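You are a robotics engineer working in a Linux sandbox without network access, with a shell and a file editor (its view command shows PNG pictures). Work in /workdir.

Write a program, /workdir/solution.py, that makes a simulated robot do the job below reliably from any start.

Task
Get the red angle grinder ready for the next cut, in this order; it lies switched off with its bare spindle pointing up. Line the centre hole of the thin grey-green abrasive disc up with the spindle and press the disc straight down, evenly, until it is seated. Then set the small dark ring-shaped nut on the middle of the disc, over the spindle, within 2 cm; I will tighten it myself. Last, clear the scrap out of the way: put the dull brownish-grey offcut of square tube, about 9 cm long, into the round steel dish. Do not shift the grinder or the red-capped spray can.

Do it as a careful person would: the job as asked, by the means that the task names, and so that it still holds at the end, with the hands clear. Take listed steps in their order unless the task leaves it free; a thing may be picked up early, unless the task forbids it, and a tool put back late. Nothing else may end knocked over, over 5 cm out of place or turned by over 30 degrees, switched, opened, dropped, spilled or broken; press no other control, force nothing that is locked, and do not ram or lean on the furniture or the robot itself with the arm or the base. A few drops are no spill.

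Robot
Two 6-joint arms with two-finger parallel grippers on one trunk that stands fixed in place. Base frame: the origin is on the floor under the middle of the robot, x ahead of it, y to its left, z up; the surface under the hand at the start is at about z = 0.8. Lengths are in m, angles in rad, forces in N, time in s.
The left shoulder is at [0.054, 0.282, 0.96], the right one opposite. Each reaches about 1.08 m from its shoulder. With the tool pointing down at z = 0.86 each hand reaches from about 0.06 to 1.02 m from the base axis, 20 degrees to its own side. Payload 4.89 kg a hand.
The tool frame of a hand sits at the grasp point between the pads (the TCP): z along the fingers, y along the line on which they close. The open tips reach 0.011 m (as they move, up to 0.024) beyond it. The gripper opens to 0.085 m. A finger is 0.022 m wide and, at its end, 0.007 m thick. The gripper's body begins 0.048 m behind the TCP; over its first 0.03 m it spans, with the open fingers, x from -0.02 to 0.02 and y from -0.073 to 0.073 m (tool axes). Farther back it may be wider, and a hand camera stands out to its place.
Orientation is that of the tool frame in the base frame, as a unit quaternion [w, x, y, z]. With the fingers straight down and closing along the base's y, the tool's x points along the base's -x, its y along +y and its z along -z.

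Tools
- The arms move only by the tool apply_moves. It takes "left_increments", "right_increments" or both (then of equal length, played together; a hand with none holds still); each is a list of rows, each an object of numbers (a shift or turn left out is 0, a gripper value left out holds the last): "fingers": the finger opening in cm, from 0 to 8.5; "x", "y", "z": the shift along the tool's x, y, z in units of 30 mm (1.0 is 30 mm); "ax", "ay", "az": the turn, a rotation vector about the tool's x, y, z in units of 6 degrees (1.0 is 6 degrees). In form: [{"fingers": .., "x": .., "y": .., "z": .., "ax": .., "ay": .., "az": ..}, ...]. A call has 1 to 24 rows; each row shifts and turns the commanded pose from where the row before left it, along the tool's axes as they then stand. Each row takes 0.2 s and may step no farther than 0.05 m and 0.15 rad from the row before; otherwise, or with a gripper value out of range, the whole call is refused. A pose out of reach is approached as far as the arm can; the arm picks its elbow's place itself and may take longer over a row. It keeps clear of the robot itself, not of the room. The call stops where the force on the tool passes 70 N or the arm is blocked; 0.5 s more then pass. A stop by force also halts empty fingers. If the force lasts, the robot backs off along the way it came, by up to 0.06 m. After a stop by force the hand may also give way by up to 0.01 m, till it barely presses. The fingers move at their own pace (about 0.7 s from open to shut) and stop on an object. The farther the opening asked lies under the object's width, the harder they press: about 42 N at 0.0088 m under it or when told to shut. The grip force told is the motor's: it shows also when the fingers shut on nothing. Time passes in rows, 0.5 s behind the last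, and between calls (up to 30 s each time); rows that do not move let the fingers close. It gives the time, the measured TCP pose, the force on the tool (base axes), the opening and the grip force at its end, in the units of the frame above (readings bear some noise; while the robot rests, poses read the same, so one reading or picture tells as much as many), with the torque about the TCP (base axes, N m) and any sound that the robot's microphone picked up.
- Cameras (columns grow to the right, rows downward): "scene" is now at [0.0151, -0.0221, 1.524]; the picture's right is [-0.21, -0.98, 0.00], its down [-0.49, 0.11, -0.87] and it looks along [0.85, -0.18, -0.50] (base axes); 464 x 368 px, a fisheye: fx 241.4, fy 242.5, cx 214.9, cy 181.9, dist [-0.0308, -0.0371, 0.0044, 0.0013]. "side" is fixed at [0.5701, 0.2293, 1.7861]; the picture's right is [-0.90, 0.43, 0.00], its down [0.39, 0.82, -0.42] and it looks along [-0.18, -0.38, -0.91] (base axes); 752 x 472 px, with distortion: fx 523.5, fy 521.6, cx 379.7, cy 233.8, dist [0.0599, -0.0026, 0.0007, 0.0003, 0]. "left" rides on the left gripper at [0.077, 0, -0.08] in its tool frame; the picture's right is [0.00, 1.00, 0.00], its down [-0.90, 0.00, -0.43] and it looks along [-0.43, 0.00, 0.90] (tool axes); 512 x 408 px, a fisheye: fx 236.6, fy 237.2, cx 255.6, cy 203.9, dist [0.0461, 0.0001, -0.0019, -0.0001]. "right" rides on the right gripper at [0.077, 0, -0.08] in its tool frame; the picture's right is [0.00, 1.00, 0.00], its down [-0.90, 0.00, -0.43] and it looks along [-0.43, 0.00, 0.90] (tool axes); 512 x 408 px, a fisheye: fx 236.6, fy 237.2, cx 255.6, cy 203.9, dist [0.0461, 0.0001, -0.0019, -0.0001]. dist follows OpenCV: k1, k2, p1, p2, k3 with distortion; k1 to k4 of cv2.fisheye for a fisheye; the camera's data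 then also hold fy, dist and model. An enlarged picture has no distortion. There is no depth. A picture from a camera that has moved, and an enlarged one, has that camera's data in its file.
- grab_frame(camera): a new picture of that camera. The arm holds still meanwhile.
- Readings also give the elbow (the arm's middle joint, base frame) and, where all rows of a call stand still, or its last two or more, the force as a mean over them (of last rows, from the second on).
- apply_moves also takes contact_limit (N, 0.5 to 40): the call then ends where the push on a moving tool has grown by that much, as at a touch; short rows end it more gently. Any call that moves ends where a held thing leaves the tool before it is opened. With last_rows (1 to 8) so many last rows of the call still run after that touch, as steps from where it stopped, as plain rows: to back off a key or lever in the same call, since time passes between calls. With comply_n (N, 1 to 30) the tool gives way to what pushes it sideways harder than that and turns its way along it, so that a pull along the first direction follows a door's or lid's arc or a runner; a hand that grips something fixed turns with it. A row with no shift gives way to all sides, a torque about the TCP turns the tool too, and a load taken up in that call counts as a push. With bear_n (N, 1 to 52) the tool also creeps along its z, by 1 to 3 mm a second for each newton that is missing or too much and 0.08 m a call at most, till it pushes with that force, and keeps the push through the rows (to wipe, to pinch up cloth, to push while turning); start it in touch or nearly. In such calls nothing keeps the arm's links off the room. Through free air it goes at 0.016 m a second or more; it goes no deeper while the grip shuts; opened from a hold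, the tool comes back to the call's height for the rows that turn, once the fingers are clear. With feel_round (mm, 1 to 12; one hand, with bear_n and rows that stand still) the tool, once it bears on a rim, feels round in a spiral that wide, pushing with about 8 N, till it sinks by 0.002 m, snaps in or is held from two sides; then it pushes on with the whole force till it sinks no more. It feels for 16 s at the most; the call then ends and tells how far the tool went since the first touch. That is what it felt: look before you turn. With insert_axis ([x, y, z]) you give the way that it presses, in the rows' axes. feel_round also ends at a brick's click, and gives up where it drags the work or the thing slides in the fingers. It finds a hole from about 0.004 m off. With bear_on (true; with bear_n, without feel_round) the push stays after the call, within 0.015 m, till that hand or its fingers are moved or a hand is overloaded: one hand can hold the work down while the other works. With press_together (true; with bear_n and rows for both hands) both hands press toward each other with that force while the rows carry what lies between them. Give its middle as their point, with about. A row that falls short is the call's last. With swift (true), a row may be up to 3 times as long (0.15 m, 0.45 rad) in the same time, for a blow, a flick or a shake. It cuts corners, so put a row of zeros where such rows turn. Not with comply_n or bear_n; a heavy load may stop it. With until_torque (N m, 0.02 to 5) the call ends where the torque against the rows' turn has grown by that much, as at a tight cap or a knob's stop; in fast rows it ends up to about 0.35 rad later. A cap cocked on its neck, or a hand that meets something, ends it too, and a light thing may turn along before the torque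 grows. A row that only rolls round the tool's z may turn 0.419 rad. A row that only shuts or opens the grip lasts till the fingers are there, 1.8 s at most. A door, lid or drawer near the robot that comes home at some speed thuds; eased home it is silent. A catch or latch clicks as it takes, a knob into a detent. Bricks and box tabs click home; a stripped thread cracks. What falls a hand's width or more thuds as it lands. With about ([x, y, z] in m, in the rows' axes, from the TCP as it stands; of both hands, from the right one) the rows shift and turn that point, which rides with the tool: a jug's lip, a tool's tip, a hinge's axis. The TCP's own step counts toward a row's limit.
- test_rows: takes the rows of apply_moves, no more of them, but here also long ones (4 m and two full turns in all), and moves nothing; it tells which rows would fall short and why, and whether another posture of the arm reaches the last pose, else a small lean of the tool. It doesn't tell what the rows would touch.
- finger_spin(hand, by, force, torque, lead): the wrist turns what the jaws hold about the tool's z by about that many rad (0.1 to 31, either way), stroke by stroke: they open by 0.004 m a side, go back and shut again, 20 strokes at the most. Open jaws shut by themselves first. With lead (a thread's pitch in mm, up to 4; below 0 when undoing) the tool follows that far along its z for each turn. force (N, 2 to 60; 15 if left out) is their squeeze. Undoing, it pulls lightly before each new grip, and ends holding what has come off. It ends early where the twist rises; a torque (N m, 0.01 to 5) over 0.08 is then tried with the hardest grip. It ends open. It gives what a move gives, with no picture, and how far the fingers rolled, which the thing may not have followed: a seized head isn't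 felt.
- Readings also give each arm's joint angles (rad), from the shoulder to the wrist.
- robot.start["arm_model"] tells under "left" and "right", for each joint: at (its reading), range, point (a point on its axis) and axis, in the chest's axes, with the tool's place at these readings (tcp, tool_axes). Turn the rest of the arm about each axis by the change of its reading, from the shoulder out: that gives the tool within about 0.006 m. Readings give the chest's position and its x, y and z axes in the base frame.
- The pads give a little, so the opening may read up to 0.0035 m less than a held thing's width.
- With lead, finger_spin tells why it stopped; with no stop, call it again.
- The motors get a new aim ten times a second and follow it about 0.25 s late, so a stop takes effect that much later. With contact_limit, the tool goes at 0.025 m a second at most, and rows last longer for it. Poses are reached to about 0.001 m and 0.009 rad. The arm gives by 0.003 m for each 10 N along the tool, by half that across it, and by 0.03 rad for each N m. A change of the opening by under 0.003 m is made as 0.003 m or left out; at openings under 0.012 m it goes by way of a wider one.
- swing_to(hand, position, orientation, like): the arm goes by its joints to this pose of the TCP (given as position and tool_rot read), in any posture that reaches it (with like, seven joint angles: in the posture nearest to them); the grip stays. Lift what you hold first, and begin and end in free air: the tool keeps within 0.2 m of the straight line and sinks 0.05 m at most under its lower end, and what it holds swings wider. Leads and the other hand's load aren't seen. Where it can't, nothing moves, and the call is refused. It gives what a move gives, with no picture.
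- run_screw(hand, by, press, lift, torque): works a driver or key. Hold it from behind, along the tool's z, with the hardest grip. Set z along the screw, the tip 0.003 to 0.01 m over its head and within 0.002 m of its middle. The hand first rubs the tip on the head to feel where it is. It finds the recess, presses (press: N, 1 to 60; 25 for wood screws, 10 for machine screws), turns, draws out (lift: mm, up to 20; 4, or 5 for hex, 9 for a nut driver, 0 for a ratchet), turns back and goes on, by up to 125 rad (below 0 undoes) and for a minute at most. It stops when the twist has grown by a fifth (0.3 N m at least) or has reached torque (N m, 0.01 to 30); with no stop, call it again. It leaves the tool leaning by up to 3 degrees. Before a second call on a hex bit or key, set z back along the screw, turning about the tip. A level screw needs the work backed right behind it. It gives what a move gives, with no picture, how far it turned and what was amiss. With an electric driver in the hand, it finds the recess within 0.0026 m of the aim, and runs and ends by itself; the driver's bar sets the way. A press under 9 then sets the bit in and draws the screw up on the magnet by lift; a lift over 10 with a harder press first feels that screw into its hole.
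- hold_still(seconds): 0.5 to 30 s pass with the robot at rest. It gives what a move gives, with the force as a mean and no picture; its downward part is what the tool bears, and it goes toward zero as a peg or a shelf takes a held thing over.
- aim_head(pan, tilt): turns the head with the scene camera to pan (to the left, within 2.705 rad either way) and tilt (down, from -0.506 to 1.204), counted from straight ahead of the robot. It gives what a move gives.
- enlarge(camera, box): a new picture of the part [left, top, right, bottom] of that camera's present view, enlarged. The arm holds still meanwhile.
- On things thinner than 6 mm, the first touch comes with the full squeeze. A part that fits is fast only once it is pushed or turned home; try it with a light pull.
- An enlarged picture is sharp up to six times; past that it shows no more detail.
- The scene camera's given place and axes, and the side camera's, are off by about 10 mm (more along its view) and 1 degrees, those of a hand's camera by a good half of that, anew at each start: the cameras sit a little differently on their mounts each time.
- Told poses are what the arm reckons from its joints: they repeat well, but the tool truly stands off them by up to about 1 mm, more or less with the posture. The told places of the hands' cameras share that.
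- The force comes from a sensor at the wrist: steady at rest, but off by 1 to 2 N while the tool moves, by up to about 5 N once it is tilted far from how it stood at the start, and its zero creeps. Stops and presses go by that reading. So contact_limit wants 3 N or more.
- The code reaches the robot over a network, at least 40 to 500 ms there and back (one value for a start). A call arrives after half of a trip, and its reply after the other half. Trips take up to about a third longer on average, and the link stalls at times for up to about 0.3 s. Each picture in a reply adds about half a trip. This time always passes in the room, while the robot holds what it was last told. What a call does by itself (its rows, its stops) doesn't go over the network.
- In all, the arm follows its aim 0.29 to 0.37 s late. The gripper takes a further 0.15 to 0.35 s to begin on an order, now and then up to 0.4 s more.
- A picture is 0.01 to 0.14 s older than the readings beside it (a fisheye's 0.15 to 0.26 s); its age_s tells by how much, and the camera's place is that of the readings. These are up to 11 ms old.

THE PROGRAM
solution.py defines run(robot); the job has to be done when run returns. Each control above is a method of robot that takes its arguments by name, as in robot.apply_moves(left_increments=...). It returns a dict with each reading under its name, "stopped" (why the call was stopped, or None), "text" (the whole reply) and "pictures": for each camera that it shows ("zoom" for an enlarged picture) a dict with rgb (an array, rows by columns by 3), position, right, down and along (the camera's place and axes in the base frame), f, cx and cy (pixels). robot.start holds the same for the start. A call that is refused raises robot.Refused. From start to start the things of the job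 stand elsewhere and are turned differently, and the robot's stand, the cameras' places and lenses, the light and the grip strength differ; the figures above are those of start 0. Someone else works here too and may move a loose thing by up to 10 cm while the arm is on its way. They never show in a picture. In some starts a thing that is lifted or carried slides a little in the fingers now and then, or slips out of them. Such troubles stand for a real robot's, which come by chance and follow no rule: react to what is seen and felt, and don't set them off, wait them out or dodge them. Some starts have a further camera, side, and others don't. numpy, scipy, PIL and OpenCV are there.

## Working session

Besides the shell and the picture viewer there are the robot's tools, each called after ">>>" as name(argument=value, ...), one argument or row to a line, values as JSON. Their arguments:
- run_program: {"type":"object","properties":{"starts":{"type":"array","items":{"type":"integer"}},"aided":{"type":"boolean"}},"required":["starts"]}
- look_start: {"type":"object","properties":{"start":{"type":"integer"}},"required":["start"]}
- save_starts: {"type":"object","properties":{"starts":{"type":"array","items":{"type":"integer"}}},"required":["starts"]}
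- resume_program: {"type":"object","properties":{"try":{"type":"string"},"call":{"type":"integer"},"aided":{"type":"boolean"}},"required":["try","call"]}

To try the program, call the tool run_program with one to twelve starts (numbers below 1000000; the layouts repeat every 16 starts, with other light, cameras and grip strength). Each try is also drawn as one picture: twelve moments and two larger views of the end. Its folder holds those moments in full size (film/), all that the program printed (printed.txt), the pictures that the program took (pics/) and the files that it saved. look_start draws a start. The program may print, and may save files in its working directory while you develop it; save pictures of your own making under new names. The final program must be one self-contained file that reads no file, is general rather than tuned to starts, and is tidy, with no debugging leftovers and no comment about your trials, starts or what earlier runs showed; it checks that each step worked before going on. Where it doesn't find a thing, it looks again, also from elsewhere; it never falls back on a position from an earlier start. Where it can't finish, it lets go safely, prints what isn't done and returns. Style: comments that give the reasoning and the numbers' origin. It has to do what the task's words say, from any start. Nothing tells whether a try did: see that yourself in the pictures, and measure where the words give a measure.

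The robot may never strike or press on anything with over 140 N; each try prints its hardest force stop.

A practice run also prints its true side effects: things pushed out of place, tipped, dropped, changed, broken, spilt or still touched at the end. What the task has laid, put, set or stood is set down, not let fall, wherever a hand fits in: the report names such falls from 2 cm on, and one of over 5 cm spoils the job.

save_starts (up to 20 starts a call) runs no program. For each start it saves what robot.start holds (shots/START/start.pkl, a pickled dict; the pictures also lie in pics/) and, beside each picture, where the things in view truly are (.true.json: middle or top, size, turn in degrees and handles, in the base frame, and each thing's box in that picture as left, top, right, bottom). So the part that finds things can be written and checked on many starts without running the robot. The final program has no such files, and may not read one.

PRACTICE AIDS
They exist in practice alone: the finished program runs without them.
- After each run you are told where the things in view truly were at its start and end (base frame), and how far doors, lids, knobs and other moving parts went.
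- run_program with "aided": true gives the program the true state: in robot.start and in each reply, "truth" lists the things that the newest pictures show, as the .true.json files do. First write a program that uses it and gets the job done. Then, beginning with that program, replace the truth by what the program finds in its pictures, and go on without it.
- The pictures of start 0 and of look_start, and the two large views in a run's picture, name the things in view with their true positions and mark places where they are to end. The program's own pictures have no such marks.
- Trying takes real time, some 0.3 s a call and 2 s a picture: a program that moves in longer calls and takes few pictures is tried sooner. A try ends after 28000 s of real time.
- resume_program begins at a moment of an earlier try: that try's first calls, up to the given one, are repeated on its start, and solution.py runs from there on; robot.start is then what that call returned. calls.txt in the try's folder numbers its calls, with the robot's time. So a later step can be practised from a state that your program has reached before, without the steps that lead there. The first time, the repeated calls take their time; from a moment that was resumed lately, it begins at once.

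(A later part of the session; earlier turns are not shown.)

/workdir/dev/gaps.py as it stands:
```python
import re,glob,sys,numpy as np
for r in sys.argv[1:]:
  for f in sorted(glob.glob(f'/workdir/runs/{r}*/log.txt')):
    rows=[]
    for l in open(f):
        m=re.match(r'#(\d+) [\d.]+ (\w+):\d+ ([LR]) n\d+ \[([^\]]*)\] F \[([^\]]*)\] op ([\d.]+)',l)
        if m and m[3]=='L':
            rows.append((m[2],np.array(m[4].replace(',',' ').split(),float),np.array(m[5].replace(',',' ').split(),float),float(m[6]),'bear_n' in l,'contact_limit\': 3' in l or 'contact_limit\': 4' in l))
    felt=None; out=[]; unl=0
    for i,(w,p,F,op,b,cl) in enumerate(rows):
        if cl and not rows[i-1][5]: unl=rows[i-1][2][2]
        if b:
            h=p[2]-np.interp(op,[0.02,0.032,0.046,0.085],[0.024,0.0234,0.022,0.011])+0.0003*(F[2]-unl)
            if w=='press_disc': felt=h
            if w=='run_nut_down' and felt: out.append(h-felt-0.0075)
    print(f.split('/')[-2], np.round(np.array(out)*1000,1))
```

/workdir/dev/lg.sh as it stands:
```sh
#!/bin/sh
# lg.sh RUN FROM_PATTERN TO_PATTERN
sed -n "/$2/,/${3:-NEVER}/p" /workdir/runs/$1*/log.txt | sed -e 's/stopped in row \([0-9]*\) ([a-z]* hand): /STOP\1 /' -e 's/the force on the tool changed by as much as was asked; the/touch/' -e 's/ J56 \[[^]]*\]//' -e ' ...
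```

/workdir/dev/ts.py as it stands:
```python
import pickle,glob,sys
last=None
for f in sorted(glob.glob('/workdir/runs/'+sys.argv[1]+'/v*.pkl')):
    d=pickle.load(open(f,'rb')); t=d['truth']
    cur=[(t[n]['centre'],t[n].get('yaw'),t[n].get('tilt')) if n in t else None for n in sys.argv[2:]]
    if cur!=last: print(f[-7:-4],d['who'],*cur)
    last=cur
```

>>> run_program(
  starts=[1,7,8,9,10,12],
  aided=true,
)

```text
start 1: the program ran to its end; ended at 569 s after 280 calls; force stops 0; side effects: parts dish was pushed out of place; picture: runs/034_start1/film.png
truly, at the start (base frame, m): grinder spindle middle [0.492, 0.125, 0.875], turned to -0.0 degrees (shut 0.0, open 360.0); knurled flange nut middle [0.55, -0.01, 0.804], turned 90.0 degrees; spare abrasive disc middle [0.67, -0.15, 1.0], turned 90.0 degrees; dull tube offcut middle [0.4, -0.064, 0.81], turned 90.0 degrees; steel parts dish middle [0.38, -0.25, 0.821], turned 90.0 degrees; lid middle [0.67, -0.15, 0.973], turned 90.0 degrees; spindle lock button middle [0.524, 0.123, 0.842], slid to -0.0 (shut 0.0, open 0.004); angle grinder middle [0.371, 0.131, 0.834], turned -3.0 degrees; grinder switch middle [0.394, 0.163, 0.83], slid to 0.0 (shut 0.0, open 0.013); spray can middle [0.67, -0.15, 0.889], turned 90.0 degrees; tape measure middle [0.521, -0.268, 0.818], turned 113.0 degrees; earth clamp middle [0.727, -0.435, 0.909], turned 96.0 degrees
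truly, at the end (base frame, m): grinder spindle middle [0.492, 0.121, 0.875], turned to -2.4 degrees (shut 0.0, open 360.0); knurled flange nut middle [0.492, 0.121, 0.882], turned -87.0 degrees; spare abrasive disc middle [0.492, 0.121, 0.877], turned 102.0 degrees; dull tube offcut middle [0.423, -0.367, 0.824], turned 43.0 degrees; steel parts dish middle [0.423, -0.369, 0.821], turned 90.0 degrees; lid middle [0.67, -0.15, 0.973], turned 90.0 degrees; tape lock middle [0.529, -0.303, 0.818], slid to 0.0 (shut 0.0, open 0.012); tape measure middle [0.521, -0.268, 0.818], turned 113.0 degrees; tape hook middle [0.568, -0.294, 0.818], slid to -0.0 (shut 0.0, open 1.0); marked wedge middle [0.665, 0.269, 0.838], turned 152.0 degrees; spray can middle [0.67, -0.15, 0.889], turned 90.0 degrees; earth clamp middle [0.727, -0.435, 0.909], turned 96.0 degrees; spindle lock button middle [0.524, 0.12, 0.842], slid to -0.0 (shut 0.0, open 0.004); earth clamp lever middle [0.733, -0.483, 0.926], turned to -0.3 degrees (shut -4.0, open 36.0); grinder switch middle [0.395, 0.163, 0.832], slid to -0.0 (shut 0.0, open 0.013); wrist strap middle [0.494, -0.156, 0.803]
truly, parts that move: grinder spindle turns from 0 (shut) to 360 (open) degrees: -0 at the start, -3.3 to 0.2 on the way, -2.4 at the end; spindle lock button slides from 0 (shut) to 4 (open) mm: -0 at the start, -0 to -0 on the way, -0 at the end; grinder switch slides from 0 (shut) to 13 (open) mm: 0 at the start, 0 to 0 on the way, -0 at the end; earth clamp lever turns from -4 (shut) to 36 (open) degrees: -0.3 at the start, -0.3 to -0.3 on the way, -0.3 at the end; tape lock slides from 0 (shut) to 12 (open) mm: 0 at the start, 0 to 0 on the way, 0 at the end; rule lock nut turns from 0 (shut) to 120 (open) degrees: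 0 at the start, 0 to 0 on the way, 0 at the end; steel rule slides from -150 (shut) to 70 (open) mm: -0 at the start, -0 to -0 on the way, -0 at the end; mains switch turns from 0 (shut) to 90 (open) degrees: 90 at the start, 90 to 90 on the way, 90 at the end
SHUFFLED ('rinder', [0.371, 0.131, 0.834], -3.0) ('e disc', [0.67, -0.15, 1.0], 90.0) ('ge nut', [0.469, 0.043, 0.804], -173.0) ('offcut', [0.32, -0.143, 0.81], 42.0) ('s dish', [0.423, -0.369, 0.821], 90.0)
The disc is seated, the nut lies loose on it, and the offcut is in the dish.

start 7: the program ran to its end; ended at 653 s after 285 calls; force stops 0; side effects: parts dish was pushed out of place; picture: runs/034_start7/film.png
truly, at the start (base frame, m): grinder spindle middle [0.443, 0.176, 0.874], turned to -0.0 degrees (shut 0.0, open 360.0); knurled flange nut middle [0.5, 0.04, 0.804], turned 90.0 degrees; spare abrasive disc middle [0.62, -0.1, 1.0], turned 90.0 degrees; dull tube offcut middle [0.35, -0.014, 0.81], turned 90.0 degrees; steel parts dish middle [0.33, -0.2, 0.821], turned 90.0 degrees; lid middle [0.62, -0.1, 0.973], turned 90.0 degrees; spray can middle [0.62, -0.1, 0.889], turned 90.0 degrees; tape measure middle [0.471, -0.218, 0.818], turned 113.0 degrees; earth clamp middle [0.677, -0.385, 0.909], turned 96.0 degrees; earth clamp lever middle [0.683, -0.433, 0.926], turned to -0.3 degrees (shut -4.0, open 36.0); wrist strap middle [0.444, -0.106, 0.803]; spindle lock button middle [0.474, 0.173, 0.842], slid to -0.0 (shut 0.0, open 0.004); angle grinder middle [0.321, 0.181, 0.835], turned -3.0 degrees; grinder switch middle [0.344, 0.214, 0.831], slid to 0.0 (shut 0.0, open 0.013)
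truly, at the end (base frame, m): grinder spindle middle [0.444, 0.173, 0.875], turned to -37.4 degrees (shut 0.0, open 360.0); knurled flange nut middle [0.444, 0.173, 0.882], turned -78.0 degrees; spare abrasive disc middle [0.444, 0.173, 0.877], turned 100.0 degrees; dull tube offcut middle [0.363, -0.313, 0.824], turned 31.0 degrees; steel parts dish middle [0.362, -0.314, 0.821], turned 90.0 degrees; lid middle [0.62, -0.1, 0.973], turned 90.0 degrees; earth clamp middle [0.675, -0.385, 0.903], turned 96.0 degrees; earth clamp lever middle [0.68, -0.433, 0.92], turned to -0.3 degrees (shut -4.0, open 36.0); marked wedge middle [0.615, 0.319, 0.838], turned 152.0 degrees; tape hook middle [0.518, -0.244, 0.818], slid to -0.0 (shut 0.0, open 1.0); tape lock middle [0.479, -0.253, 0.818], slid to 0.0 (shut 0.0, open 0.012); spindle lock button middle [0.476, 0.173, 0.842], slid to -0.0 (shut 0.0, open 0.004); tape measure middle [0.471, -0.218, 0.818], turned 113.0 degrees; spray can middle [0.62, -0.1, 0.889], turned 90.0 degrees; grinder switch middle [0.346, 0.213, 0.832], slid to 0.0 (shut 0.0, open 0.013); angle grinder middle [0.323, 0.181, 0.834], turned -3.0 degrees
truly, parts that move: grinder spindle turns from 0 (shut) to 360 (open) degrees: -0 at the start, -37.8 to -0 on the way, -37.4 at the end; earth clamp lever turns from -4 (shut) to 36 (open) degrees: -0.3 at the start, -0.3 to -0.3 on the way, -0.3 at the end; spindle lock button slides from 0 (shut) to 4 (open) mm: -0 at the start, -0 to -0 on the way, -0 at the end; grinder switch slides from 0 (shut) to 13 (open) mm: 0 at the start, 0 to 0 on the way, 0 at the end; tape hook slides from 0 (shut) to 1000 (open) mm: -0 at the start, -0 to -0 on the way, -0 at the end; tape lock slides from 0 (shut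) to 12 (open) mm: 0 at the start, 0 to 0 on the way, 0 at the end; rule lock nut turns from 0 (shut) to 120 (open) degrees: 0 at the start, 0 to 0 on the way, 0 at the end; mains switch turns from 0 (shut) to 90 (open) degrees: 90 at the start, 90 to 90 on the way, 90 at the end
SHUFFLED ('rinder', [0.323, 0.181, 0.834], -3.0) ('e disc', [0.62, -0.1, 1.0], 90.0) ('ge nut', [0.543, -0.031, 0.804], 169.0) ('offcut', [0.386, 0.015, 0.81], 31.0) ('s dish', [0.362, -0.314, 0.821], 90.0)
The disc is seated, the nut lies loose on it, and the offcut is in the dish.

start 8: the program ran to its end; ended at 597 s after 271 calls; force stops 0; side effects: parts dish was pushed out of place; picture: runs/034_start8/film.png
truly, at the start (base frame, m): grinder spindle middle [0.542, 0.176, 0.875], turned to -0.0 degrees (shut 0.0, open 360.0); knurled flange nut middle [0.6, 0.04, 0.804], turned 90.0 degrees; spare abrasive disc middle [0.72, -0.1, 1.0], turned 90.0 degrees; dull tube offcut middle [0.45, -0.014, 0.81], turned 90.0 degrees; steel parts dish middle [0.43, -0.2, 0.821], turned 90.0 degrees; spindle lock button middle [0.574, 0.173, 0.842], slid to -0.0 (shut 0.0, open 0.004); grinder switch middle [0.444, 0.214, 0.83], slid to 0.0 (shut 0.0, open 0.013); angle grinder middle [0.421, 0.181, 0.834], turned -3.0 degrees; lid middle [0.72, -0.1, 0.973], turned 90.0 degrees; marked wedge middle [0.715, 0.32, 0.838], turned 152.0 degrees; tape measure middle [0.571, -0.218, 0.818], turned 113.0 degrees
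truly, at the end (base frame, m): grinder spindle middle [0.542, 0.173, 0.875], turned to -5.9 degrees (shut 0.0, open 360.0); knurled flange nut middle [0.542, 0.173, 0.882], turned 64.0 degrees; spare abrasive disc middle [0.542, 0.173, 0.877], turned 96.0 degrees; dull tube offcut middle [0.463, -0.316, 0.824], turned 38.0 degrees; steel parts dish middle [0.464, -0.315, 0.821], turned 90.0 degrees; grinder switch middle [0.444, 0.213, 0.832], slid to -0.0 (shut 0.0, open 0.013); spindle lock button middle [0.574, 0.172, 0.842], slid to -0.0 (shut 0.0, open 0.004); tape lock middle [0.579, -0.252, 0.818], slid to 0.0 (shut 0.0, open 0.012); tape measure middle [0.571, -0.218, 0.818], turned 113.0 degrees; lid middle [0.72, -0.1, 0.973], turned 90.0 degrees; angle grinder middle [0.421, 0.181, 0.834], turned -3.0 degrees; tape hook middle [0.618, -0.244, 0.818], slid to -0.0 (shut 0.0, open 1.0); marked wedge middle [0.715, 0.32, 0.838], turned 152.0 degrees; earth clamp middle [0.778, -0.385, 0.909], turned 96.0 degrees; earth clamp lever middle [0.783, -0.432, 0.926], turned to -0.3 degrees (shut -4.0, open 36.0); combination square middle [0.466, -0.46, 0.809], turned 164.0 degrees
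truly, parts that move: grinder spindle turns from 0 (shut) to 360 (open) degrees: -0 at the start, -6.6 to 0.6 on the way, -5.9 at the end; spindle lock button slides from 0 (shut) to 4 (open) mm: -0 at the start, -0 to -0 on the way, -0 at the end; grinder switch slides from 0 (shut) to 13 (open) mm: 0 at the start, 0 to 0 on the way, -0 at the end; earth clamp lever turns from -4 (shut) to 36 (open) degrees: -0.3 at the start, -0.3 to -0.3 on the way, -0.3 at the end; tape hook slides from 0 (shut) to 1000 (open) mm: -0 at the start, -0 to -0 on the way, -0 at the end; tape lock slides from 0 (shut) to 12 (open) mm: 0 at the start, 0 to 0 on the way, 0 at the end; rule lock nut turns from 0 (shut) to 120 (open) degrees: 0 at the start, 0 to 0 on the way, 0 at the end; steel rule slides from -150 (shut) to 70 (open) mm: -0 at the start, -0 to -0 on the way, -0 at the end
SHUFFLED ('rinder', [0.421, 0.181, 0.834], -3.0) ('e disc', [0.72, -0.1, 1.0], 90.0) ('ge nut', [0.645, -0.03, 0.804], 180.0) ('offcut', [0.485, 0.014, 0.81], 38.0) ('s dish', [0.464, -0.315, 0.821], 90.0)
The disc is seated, the nut lies loose on it, and the offcut is in the dish.

start 9: the program ran to its end; ended at 573 s after 286 calls; force stops 0; side effects: parts dish was pushed out of place; picture: runs/034_start9/film.png
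truly, at the start (base frame, m): grinder spindle middle [0.492, 0.175, 0.875], turned to -0.0 degrees (shut 0.0, open 360.0); knurled flange nut middle [0.55, 0.04, 0.804], turned 90.0 degrees; spare abrasive disc middle [0.67, -0.1, 1.0], turned 90.0 degrees; dull tube offcut middle [0.4, -0.014, 0.81], turned 90.0 degrees; steel parts dish middle [0.38, -0.2, 0.821], turned 90.0 degrees; lid middle [0.67, -0.1, 0.973], turned 90.0 degrees; spray can middle [0.67, -0.1, 0.889], turned 90.0 degrees; tape measure middle [0.521, -0.218, 0.818], turned 113.0 degrees; wrist strap middle [0.494, -0.106, 0.803]; earth clamp middle [0.727, -0.385, 0.909], turned 96.0 degrees; earth clamp lever middle [0.733, -0.433, 0.926], turned to -0.3 degrees (shut -4.0, open 36.0); spindle lock button middle [0.524, 0.173, 0.842], slid to -0.0 (shut 0.0, open 0.004); angle grinder middle [0.371, 0.181, 0.834], turned -3.0 degrees; grinder switch middle [0.394, 0.213, 0.83], slid to 0.0 (shut 0.0, open 0.013)
truly, at the end (base frame, m): grinder spindle middle [0.493, 0.17, 0.875], turned to -32.3 degrees (shut 0.0, open 360.0); knurled flange nut middle [0.493, 0.17, 0.882], turned -142.0 degrees; spare abrasive disc middle [0.493, 0.17, 0.877], turned 100.0 degrees; dull tube offcut middle [0.392, -0.298, 0.824], turned 92.0 degrees; steel parts dish middle [0.392, -0.299, 0.821], turned 90.0 degrees; lid middle [0.67, -0.1, 0.973], turned 90.0 degrees; tape lock middle [0.529, -0.253, 0.818], slid to 0.0 (shut 0.0, open 0.012); spindle lock button middle [0.524, 0.168, 0.842], slid to -0.0 (shut 0.0, open 0.004); earth clamp middle [0.727, -0.385, 0.909], turned 96.0 degrees; tape measure middle [0.521, -0.218, 0.818], turned 113.0 degrees; marked wedge middle [0.665, 0.319, 0.838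], turned 152.0 degrees; earth clamp lever middle [0.733, -0.433, 0.926], turned to -0.3 degrees (shut -4.0, open 36.0); grinder switch middle [0.397, 0.215, 0.832], slid to -0.0 (shut 0.0, open 0.013); angle grinder middle [0.372, 0.183, 0.834], turned -6.0 degrees; spray can middle [0.67, -0.1, 0.889], turned 90.0 degrees; combination square middle [0.416, -0.46, 0.809], turned 164.0 degrees
truly, parts that move: grinder spindle turns from 0 (shut) to 360 (open) degrees: -0 at the start, -33.4 to -0 on the way, -32.3 at the end; earth clamp lever turns from -4 (shut) to 36 (open) degrees: -0.3 at the start, -0.3 to -0.3 on the way, -0.3 at the end; spindle lock button slides from 0 (shut) to 4 (open) mm: -0 at the start, -0 to -0 on the way, -0 at the end; grinder switch slides from 0 (shut) to 13 (open) mm: 0 at the start, 0 to 0 on the way, -0 at the end; tape lock slides from 0 (shut) to 12 (open) mm: 0 at the start, 0 to 0 on the way, 0 at the end; tape hook slides from 0 (shut) to 1000 (open) mm: -0 at the start, -0 to -0 on the way, -0 at the end; rule lock nut turns from 0 (shut) to 120 (open) degrees: 0 at the start, 0 to 0 on the way, 0 at the end; steel rule slides from -150 (shut) to 70 (open) mm: -0 at the start, -0 to -0 on the way, -0 at the end
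SHUFFLED ('rinder', [0.371, 0.181, 0.834], -3.0) ('e disc', [0.67, -0.1, 1.0], 90.0) ('ge nut', [0.444, 0.03, 0.804], 90.0) ('offcut', [0.328, 0.013, 0.81], 92.0) ('s dish', [0.392, -0.299, 0.821], 90.0)
The disc is seated, the nut lies loose on it, and the offcut is in the dish.

start 10: the program ran to its end; ended at 570 s after 282 calls; force stops 0; side effects: parts dish was pushed out of place; picture: runs/034_start10/film.png
truly, at the start (base frame, m): grinder spindle middle [0.443, 0.176, 0.874], turned to -0.0 degrees (shut 0.0, open 360.0); knurled flange nut middle [0.5, 0.04, 0.804], turned 90.0 degrees; spare abrasive disc middle [0.62, -0.1, 1.0], turned 90.0 degrees; dull tube offcut middle [0.35, -0.014, 0.81], turned 90.0 degrees; steel parts dish middle [0.33, -0.2, 0.821], turned 90.0 degrees; lid middle [0.62, -0.1, 0.973], turned 90.0 degrees; earth clamp middle [0.677, -0.385, 0.909], turned 96.0 degrees; earth clamp lever middle [0.682, -0.433, 0.926], turned to -0.3 degrees (shut -4.0, open 36.0); spray can middle [0.62, -0.1, 0.889], turned 90.0 degrees; tape lock middle [0.479, -0.253, 0.818], slid to 0.0 (shut 0.0, open 0.012); tape measure middle [0.471, -0.218, 0.818], turned 113.0 degrees; spindle lock button middle [0.474, 0.173, 0.842], slid to -0.0 (shut 0.0, open 0.004); marked wedge middle [0.615, 0.319, 0.838], turned 152.0 degrees; rusty angle iron middle [0.702, -0.475, 0.825], turned -174.0 degrees; wrist strap middle [0.444, -0.106, 0.803]; angle grinder middle [0.321, 0.181, 0.835], turned -3.0 degrees
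truly, at the end (base frame, m): grinder spindle middle [0.444, 0.173, 0.875], turned to -48.3 degrees (shut 0.0, open 360.0); knurled flange nut middle [0.444, 0.173, 0.882], turned -162.0 degrees; spare abrasive disc middle [0.444, 0.173, 0.877], turned 78.0 degrees; dull tube offcut middle [0.318, -0.28, 0.824], turned 53.0 degrees; steel parts dish middle [0.32, -0.28, 0.821], turned 90.0 degrees; lid middle [0.62, -0.1, 0.973], turned 90.0 degrees; earth clamp middle [0.675, -0.385, 0.903], turned 96.0 degrees; earth clamp lever middle [0.68, -0.433, 0.92], turned to -0.3 degrees (shut -4.0, open 36.0); marked wedge middle [0.615, 0.319, 0.838], turned 152.0 degrees; tape hook middle [0.518, -0.244, 0.818], slid to -0.0 (shut 0.0, open 1.0); tape lock middle [0.479, -0.253, 0.818], slid to 0.0 (shut 0.0, open 0.012); spindle lock button middle [0.476, 0.172, 0.842], slid to -0.0 (shut 0.0, open 0.004); tape measure middle [0.471, -0.218, 0.818], turned 113.0 degrees; spray can middle [0.62, -0.1, 0.889], turned 90.0 degrees; grinder switch middle [0.346, 0.213, 0.832], slid to 0.0 (shut 0.0, open 0.013); angle grinder middle [0.323, 0.18, 0.834], turned -3.0 degrees
truly, parts that move: grinder spindle turns from 0 (shut) to 360 (open) degrees: -0 at the start, -49 to 0.3 on the way, -48.3 at the end; earth clamp lever turns from -4 (shut) to 36 (open) degrees: -0.3 at the start, -0.3 to -0.3 on the way, -0.3 at the end; tape lock slides from 0 (shut) to 12 (open) mm: 0 at the start, 0 to 0 on the way, 0 at the end; spindle lock button slides from 0 (shut) to 4 (open) mm: -0 at the start, -0 to -0 on the way, -0 at the end; grinder switch slides from 0 (shut) to 13 (open) mm: 0 at the start, 0 to 0 on the way, 0 at the end; tape hook slides from 0 (shut) to 1000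 (open) mm: -0 at the start, -0 to -0 on the way, -0 at the end; rule lock nut turns from 0 (shut) to 120 (open) degrees: 0 at the start, 0 to 0 on the way, 0 at the end; mains switch turns from 0 (shut) to 90 (open) degrees: 90 at the start, 90 to 90 on the way, 90 at the end
SHUFFLED ('rinder', [0.323, 0.181, 0.834], -3.0) ('e disc', [0.62, -0.1, 1.0], 90.0) ('ge nut', [0.451, 0.023, 0.804], 90.0) ('offcut', [0.363, 0.021, 0.81], 53.0) ('s dish', [0.32, -0.28, 0.821], 90.0)
The disc is seated, the nut lies loose on it, and the offcut is in the dish.

start 12: the program ran to its end; ended at 363 s after 200 calls; force stops 0; side effects: grinder is still touched; disc nut was dropped, not set down; knurled flange nut was let fall 26 cm into its place; picture: runs/034_start12/film.png
truly, at the start (base frame, m): grinder spindle middle [0.443, 0.176, 0.874], turned to -0.0 degrees (shut 0.0, open 360.0); knurled flange nut middle [0.5, 0.04, 0.804], turned 90.0 degrees; spare abrasive disc middle [0.62, -0.1, 1.0], turned 90.0 degrees; dull tube offcut middle [0.35, -0.014, 0.81], turned 90.0 degrees; steel parts dish middle [0.33, -0.2, 0.821], turned 90.0 degrees; lid middle [0.62, -0.1, 0.973], turned 90.0 degrees; spray can middle [0.62, -0.1, 0.889], turned 90.0 degrees; earth clamp middle [0.677, -0.385, 0.909], turned 96.0 degrees; tape measure middle [0.471, -0.218, 0.818], turned 113.0 degrees; earth clamp lever middle [0.682, -0.433, 0.926], turned to -0.3 degrees (shut -4.0, open 36.0); marked wedge middle [0.615, 0.319, 0.838], turned 152.0 degrees; grinder switch middle [0.344, 0.214, 0.831], slid to 0.0 (shut 0.0, open 0.013); angle grinder middle [0.321, 0.181, 0.835], turned -3.0 degrees; wrist strap middle [0.444, -0.106, 0.803]; welded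 chair frame middle [0.676, 0.276, 0.813], turned 138.0 degrees
truly, at the end (base frame, m): grinder spindle middle [0.444, 0.175, 0.875], turned to -0.0 degrees (shut 0.0, open 360.0); knurled flange nut middle [0.476, 0.157, 0.804], turned 171.0 degrees; spare abrasive disc middle [0.62, -0.1, 1.0], turned 90.0 degrees; dull tube offcut middle [0.281, -0.01, 0.81], turned 61.0 degrees; steel parts dish middle [0.36, -0.17, 0.821], turned 90.0 degrees; spindle lock button middle [0.476, 0.173, 0.842], slid to -0.0 (shut 0.0, open 0.004); angle grinder middle [0.323, 0.181, 0.834], turned -3.0 degrees; grinder switch middle [0.346, 0.213, 0.83], slid to 0.0 (shut 0.0, open 0.013); marked wedge middle [0.615, 0.319, 0.838], turned 152.0 degrees; welded chair frame middle [0.676, 0.276, 0.813], turned 138.0 degrees; lid middle [0.62, -0.1, 0.973], turned 90.0 degrees; wrist strap middle [0.444, -0.106, 0.803]; earth clamp middle [0.675, -0.385, 0.903], turned 96.0 degrees; earth clamp lever middle [0.68, -0.433, 0.92], turned to -0.3 degrees (shut -4.0, open 36.0); spray can middle [0.62, -0.1, 0.889], turned 90.0 degrees; tape lock middle [0.479, -0.253, 0.818], slid to 0.0 (shut 0.0, open 0.012)
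truly, parts that move: grinder spindle turns from 0 (shut) to 360 (open) degrees: -0 at the start, -0 to -0 on the way, -0 at the end; earth clamp lever turns from -4 (shut) to 36 (open) degrees: -0.3 at the start, -0.3 to -0.3 on the way, -0.3 at the end; grinder switch slides from 0 (shut) to 13 (open) mm: 0 at the start, 0 to 0 on the way, 0 at the end; spindle lock button slides from 0 (shut) to 4 (open) mm: -0 at the start, -0 to -0 on the way, -0 at the end; tape hook slides from 0 (shut) to 1000 (open) mm: -0 at the start, -0 to -0 on the way, -0 at the end; tape lock slides from 0 (shut) to 12 (open) mm: 0 at the start, 0 to 0 on the way, 0 at the end; rule lock nut turns from 0 (shut) to 120 (open) degrees: 0 at the start, 0 to 0 on the way, 0 at the end; mains switch turns from 0 (shut) to 90 (open) degrees: 90 at the start, 90 to 90 on the way, 90 at the end
Setback: the nut has slipped out of the fingers.
Setback: the nut has slipped out of the fingers.
Setback: the nut has slipped out of the fingers.
Setback: the fingers met something beside the nut.
Setback: the fingers met something beside the nut.
Setback: the fingers met something beside the nut.
Setback: the fingers met something beside the nut.
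Setback: the fingers met something beside the nut.
Traceback (most recent call last):
  File "solution.py", line 1245, in run
    _shuffle(robot)
    ~~~~~~~~^^^^^^^
  File "solution.py", line 1235, in _shuffle
    job.persist(f)
    ~~~~~~~~~~~^^^
  File "solution.py", line 1075, in persist
    raise Trouble("it went wrong time after time")
<run_path>.Trouble: it went wrong time after time
```

```bash
cd /workdir && cp final_v1.py solution.py; python3 dev/ts.py 034_start9 'angle grinder' 'grinder spindle' | cut -c1-150; sh dev/lg.sh 034_start12 'FIND nut .*' | grep -v "seek:\|FIND dish\|FIND off\|PIN" | sed -n '18,62p' | cut -c1-130
```

```text
000 survey:639 None ([0.492, 0.175, 0.875], None, None)
002 survey:639 ([0.371, 0.181, 0.834], -3.0, 1) ([0.492, 0.175, 0.875], None, None)
054 start_nut:954 ([0.371, 0.18, 0.834], -3.0, 0) ([0.492, 0.174, 0.875], None, None)
055 start_nut:954 ([0.371, 0.18, 0.835], -3.0, 0) ([0.492, 0.174, 0.875], None, None)
057 sight_nut:940 ([0.371, 0.18, 0.834], -3.0, 1) ([0.492, 0.174, 0.875], None, None)
058 sight_nut:940 ([0.371, 0.18, 0.834], -3.0, 2) ([0.492, 0.172, 0.875], None, None)
062 sight_nut:940 ([0.371, 0.181, 0.834], -4.0, 2) ([0.492, 0.172, 0.875], None, None)
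065 sight_nut:940 ([0.372, 0.182, 0.834], -5.0, 2) ([0.493, 0.171, 0.875], None, None)
066 close_views:687 ([0.372, 0.183, 0.834], -6.0, 2) ([0.493, 0.17, 0.875], None, None)
#46 96.9 pick:775 R n13 [0.3493 -0.0132 0.8228] F [-0.4 -0.2 -0.1] op 0.0349 cl3 STOP7 touch 
#47 98.1 pick:786 R n3 [0.3501 -0.0131 0.8241] F [-0.7 -0.1 -0.5] op 0.0349 
#48 99.5 pick:787 R n1 [0.3501 -0.0131 0.8241] F [-0.5 0.1 -0.4] op 0.022 
#49 101.0 persist:1072 R n4 [0.3497 -0.0127 0.9034] F [-0.3 -0.3 -1.0] op 0.022 
#50 103.2 travel:712 R n8 [0.282 -0.0101 0.9045] F [-0.7 -0.4 -1.2] op 0.022 
#51 105.9 persist:1072 R n10 [0.2817 -0.0098 0.8343] F [-0.2 -0.5 -1.3] op 0.022 
#52 108.1 set_down:800 R n9 [0.2819 -0.0096 0.8242] F [-0.6 -0.4 0.1] op 0.022 cl3 STOP8 touch 
#53 109.3 set_down:802 R n1 [0.2819 -0.0096 0.8242] F [0.0 -0.5 -0.4] op 0.034 
#54 111.8 rise:702 R n9 [0.2815 -0.0101 1.0856] F [-0.7 -0.3 -1.0] op 0.034 
#55 115.2 travel:712 R n14 [0.5201 -0.2999 1.1152] F [-0.3 0.0 0.0] op 0.034 
 FIND nut [19 20 21] -> [0.5003 0.0397 0.8076] -4 [0.83 0.29 0.26] 0.48 TRUE [0.5 0.04 0.804] 0
#62 121.9 pick:764 L n1 [0.5299 -0.0202 1.1004] F [-0.1 0.2 0.3] op 0.0463 
#63 124.5 travel:712 L n10 [0.5009 0.0394 0.9239] F [-0.1 -0.3 0.5] op 0.0463 
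#65 128.7 pick:772 L n17 [0.5009 0.0412 0.8519] F [-0.1 0.0 0.9] op 0.0463 cl7 
#67 130.5 pick:772 L n5 [0.5014 0.0411 0.8398] F [0.2 0.2 0.8] op 0.0463 cl7 
#68 135.1 pick:775 L n24 [0.5018 0.0407 0.8213] F [0.1 -0.2 0.9] op 0.0463 cl3 STOP21 touch 
#69 136.4 pick:786 L n3 [0.5003 0.0412 0.8236] F [0.7 0.0 0.0] op 0.0463 
#70 138.4 pick:787 L n1 [0.5014 0.0408 0.8236] F [0.1 -0.2 0.1] op 0.0321 
#71 140.0 rise:702 L n9 [0.501 0.0409 0.983] F [0.2 -0.2 -0.1] op 0.0224 STOP5 the held thing left the tool; the commanded pose is
!! TROUBLE rise:702 the nut has slipped out of the fingers
#72 141.0 withdraw:1061 L n1 [0.501 0.0409 0.983] F [-0.1 -0.2 0.3] op 0.0407 
#73 142.7 rise:702 L n5 [0.5006 0.0408 1.0856] F [-0.2 0.2 0.3] op 0.0407 
#74 145.7 travel:712 L n12 [0.5205 0.3003 1.1155] F [0.2 -0.5 0.2] op 0.0405 
#75 147.6 travel:712 R n6 [0.5199 -0.2999 1.1152] F [-0.6 -0.7 -0.4] op 0.034 
 FIND nut [24 25 26] -> [0.4983 0.0053 0.8069] 3 [0.04] 0.46 TRUE [0.498 0.005 0.804] 0
#82 154.6 pick:764 L n1 [0.53 -0.0204 1.0998] F [-0.1 0.1 0.5] op 0.0468 
#83 157.2 travel:712 L n10 [0.4984 0.0061 0.9231] F [-0.2 -0.4 0.4] op 0.0463 
#85 161.4 pick:772 L n17 [0.5 0.0061 0.8509] F [0.2 -0.2 0.0] op 0.0463 cl7 
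#87 163.2 pick:772 L n5 [0.4988 0.0061 0.8395] F [0.3 -0.2 0.8] op 0.0463 cl7 
#88 167.7 pick:775 L n24 [0.4991 0.006 0.8213] F [0.1 -0.3 1.6] op 0.0468 cl3 STOP20 touch 
#89 168.9 pick:786 L n3 [0.5001 0.0061 0.8233] F [-0.3 -0.5 0.4] op 0.0468 
#90 170.4 pick:787 L n1 [0.5001 0.0061 0.8233] F [0.0 -0.1 0.4] op 0.0321 
#91 172.1 rise:702 L n9 [0.4995 0.0053 1.0407] F [-0.5 0.0 0.0] op 0.0228 STOP6 the held thing left the tool; the commanded pose i
!! TROUBLE rise:702 the nut has slipped out of the fingers
#92 173.6 withdraw:1061 L n1 [0.4993 0.0054 1.0404] F [-0.3 -0.4 0.0] op 0.0407 
#93 175.0 rise:702 L n4 [0.499 0.0057 1.0863] F [0.5 -0.7 0.1] op 0.0407 
#94 178.1 travel:712 L n12 [0.52 0.2997 1.1149] F [0.3 -0.7 0.5] op 0.0407 
#95 179.9 travel:712 R n6 [0.5199 -0.2999 1.1152] F [-0.6 -0.2 -0.4] op 0.034 
 FIND nut [29 30 31] -> [0.5074 0.1124 0.807 ] 3 [0.03] 0.49 TRUE [0.508 0.112 0.804] 0
#102 187.2 pick:764 L n1 [0.529 -0.0554 1.0997] F [0.5 -0.3 0.7] op 0.0468 
#103 192.2 travel:712 L n22 [0.5079 0.1122 0.9231] F [0.1 -0.5 0.8] op 0.0468 
#105 196.4 pick:772 L n17 [0.5082 0.1133 0.8509] F [-0.3 -0.2 0.9] op 0.0463 cl7 
#107 198.1 pick:772 L n5 [0.507 0.1133 0.8394] F [0.3 -0.1 0.6] op 0.0463 cl7 
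#108 202.9 pick:775 L n24 [0.5072 0.1134 0.8216] F [-0.2 -0.3 1.7] op 0.0463 cl3 STOP21 touch 
#109 204.1 pick:786 L n3 [0.5072 0.1134 0.8236] F [-0.1 0.0 0.6] op 0.0468 
```

```bash
cd /workdir && sh dev/lg.sh 034_start9 'start_nut' 'clear_offcut' | grep -E "bear_n|PIN sight|NOD" | cut -c1-150; python3 dev/gaps.py 033 034 | grep -v "\[\]"
```

```text
 PIN sight_nut:940 nut [56] -> [0.4887 0.1728 0.901 ] -8 [0.45] 0.95 TRUE [0.491 0.173 0.897] 0
#179 349.0 start_nut:965 L n18 [0.4925 0.1734 0.91] F [0.3 -0.8 3.2] op 0.032 {'bear_n': 3.3} RF -4.8 0.8908
 PIN sight_nut:940 nut [57] -> [0.491 0.1718 0.8935] -2 [0.37] 0.9 TRUE [0.492 0.174 0.89] 1
#187 364.8 run_nut_down:984 L n18 [0.4912 0.172 0.917] F [-3.0 1.3 5.8] op 0.0185 {'bear_n': 5.7} RF -4.0 0.8902
 PIN sight_nut:940 nut [58] -> [0.4915 0.1708 0.8934] 0 [0.47] 0.89 TRUE [0.492 0.172 0.889] 2
#193 378.4 run_nut_down:984 L n18 [0.4916 0.1706 0.916] F [-1.3 0.9 6.0] op 0.0185 {'bear_n': 5.7} RF -4.2 0.8902
 PIN sight_nut:940 nut [59] -> [0.4913 0.1706 0.892 ] 0 [0.43] 0.85 TRUE [0.492 0.172 0.888] 2
#199 392.0 run_nut_down:984 L n18 [0.4911 0.1707 0.9148] F [-1.8 1.0 3.7] op 0.0185 {'bear_n': 5.7} RF -4.2 0.8902
 PIN sight_nut:940 nut [60] -> [0.4915 0.1702 0.891 ] 0 [0.44] 0.84 TRUE [0.492 0.172 0.887] 2
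#206 407.2 run_nut_down:984 L n18 [0.4919 0.1707 0.9136] F [-2.5 1.2 6.3] op 0.0185 {'bear_n': 5.6} RF -4.2 0.8902
 PIN sight_nut:940 nut [61] -> [0.4913 0.17 0.8893] 0 [0.4] 0.92 TRUE [0.492 0.172 0.885] 2
#212 420.7 run_nut_down:984 L n18 [0.4913 0.1707 0.9127] F [-1.2 0.5 5.3] op 0.0185 {'bear_n': 5.9} RF -3.9 0.8902
 PIN sight_nut:940 nut [62] -> [0.4915 0.17 0.8886] 0 [0.43] 0.89 TRUE [0.492 0.172 0.884] 2
#218 434.6 run_nut_down:984 L n18 [0.4915 0.1695 0.9115] F [-2.9 0.8 6.2] op 0.0185 {'bear_n': 5.8} RF -4.1 0.8902
 PIN sight_nut:940 nut [63] -> [0.4916 0.17 0.8874] 0 [0.41] 0.85 TRUE [0.492 0.171 0.883] 2
#224 448.3 run_nut_down:984 L n18 [0.4919 0.1696 0.9104] F [-3.8 0.4 7.1] op 0.0185 {'bear_n': 6.0} RF -4.0 0.8904
 PIN sight_nut:940 nut [64] -> [0.4918 0.1702 0.8865] 5 [0.37] 0.8 TRUE [0.492 0.171 0.882] 2
#231 463.7 run_nut_down:984 L n18 [0.4914 0.17 0.9105] F [-1.3 -0.2 4.8] op 0.0185 {'bear_n': 5.8} RF -3.8 0.8904
 PIN sight_nut:940 nut [65] -> [0.4915 0.1693 0.886 ] 5 [0.39] 0.83 TRUE [0.493 0.171 0.882] 2
#237 477.4 run_nut_down:984 L n18 [0.4913 0.1692 0.9104] F [-2.1 0.4 5.1] op 0.0185 {'bear_n': 5.8} RF -3.8 0.8905
 NOD [0.4927 0.1705 0.8868] hub [0.4928 0.1712 0.878 ] [0.64 0.2 0.17] TRUE [0.493 0.17 0.882] 2
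033_start4 [7.4 6.2 5.2 3.8 2.5 2.4 1.  0.1]
033_start5 [ 6.1  5.   3.8  2.3  1.4  0.1 -0.6]
034_start1 [6.9 5.4 4.1 3.  1.8 0.8 0.5]
034_start10 [7.  6.  4.8 4.  2.4 1.8 0.9 0.5]
034_start7 [7.4 6.6 4.8 4.6 3.4 1.7 0.9 0.9]
034_start8 [6.7 5.4 4.4 3.5 2.3 0.9 0.4]
034_start9 [7.4 6.5 4.6 4.2 2.9 2.  1.1 0.6 0.6]
```

```bash
cd /workdir && for d in runs/02[2-7]_* runs/031_* runs/032_*; do t=$(grep -h "Setback\|Giving" $d/printed.txt | sed -e 's/Setback: //' | cut -c1-45 | tr '\n' '|'); [ -n "$t" ] && echo "${d#runs/} $t"; done | cut -c1-220; ls -d runs/02[2-7]_* runs/031_* runs/032_* | wc -l
```

```text
022_start1     raise Setback(f"the {name} is not where i|<run_path>.the nut is not where it was|
024_start1 Giving up: it went wrong time after time. Not|
025_start7 Giving up: it went wrong time after time. Not|
031_start22 the nut is not where it was.|
031_start27 the nut does not go down the thread.|
032_start32 the nut is not where it was.|
42
```

```bash
cd /workdir && for d in runs/0*_*; do [ -f $d/log.txt ] || continue; t=$(grep -h "TROUBLE" $d/log.txt | grep -v injected | sed -e 's/!! TROUBLE //' -e 's/:[0-9]*//' -e 's/the //g'| cut -c1-42 | uniq -c | sed 's/  */ /g' | tr '\n' '|'); [ -n "$t" ] && echo "${d#runs/}$t"; done | grep -v "^028\|^029\|^030\|^033\|^034" | cut -c1-200
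```

```text
024_start1 2 travel nut has slipped out of fingers| 1 pick nut is not where it was| 5 clear_offcut offcut does not come to rest | 1 persist it went wrong time after time|
024_start3 1 pick nut is not where it was|
025_start14 1 travel nut has slipped out of fingers|
025_start6 1 travel nut has slipped out of fingers|
025_start7 8 pick nut is not where it was| 1 persist it went wrong time after time|
025_start8 1 pick nut is not where it was|
027_start7 1 pick nut is not where it was|
031_start22 1 pick nut is not where it was|
031_start27 1 run_nut_down nut does not go down thread|
```

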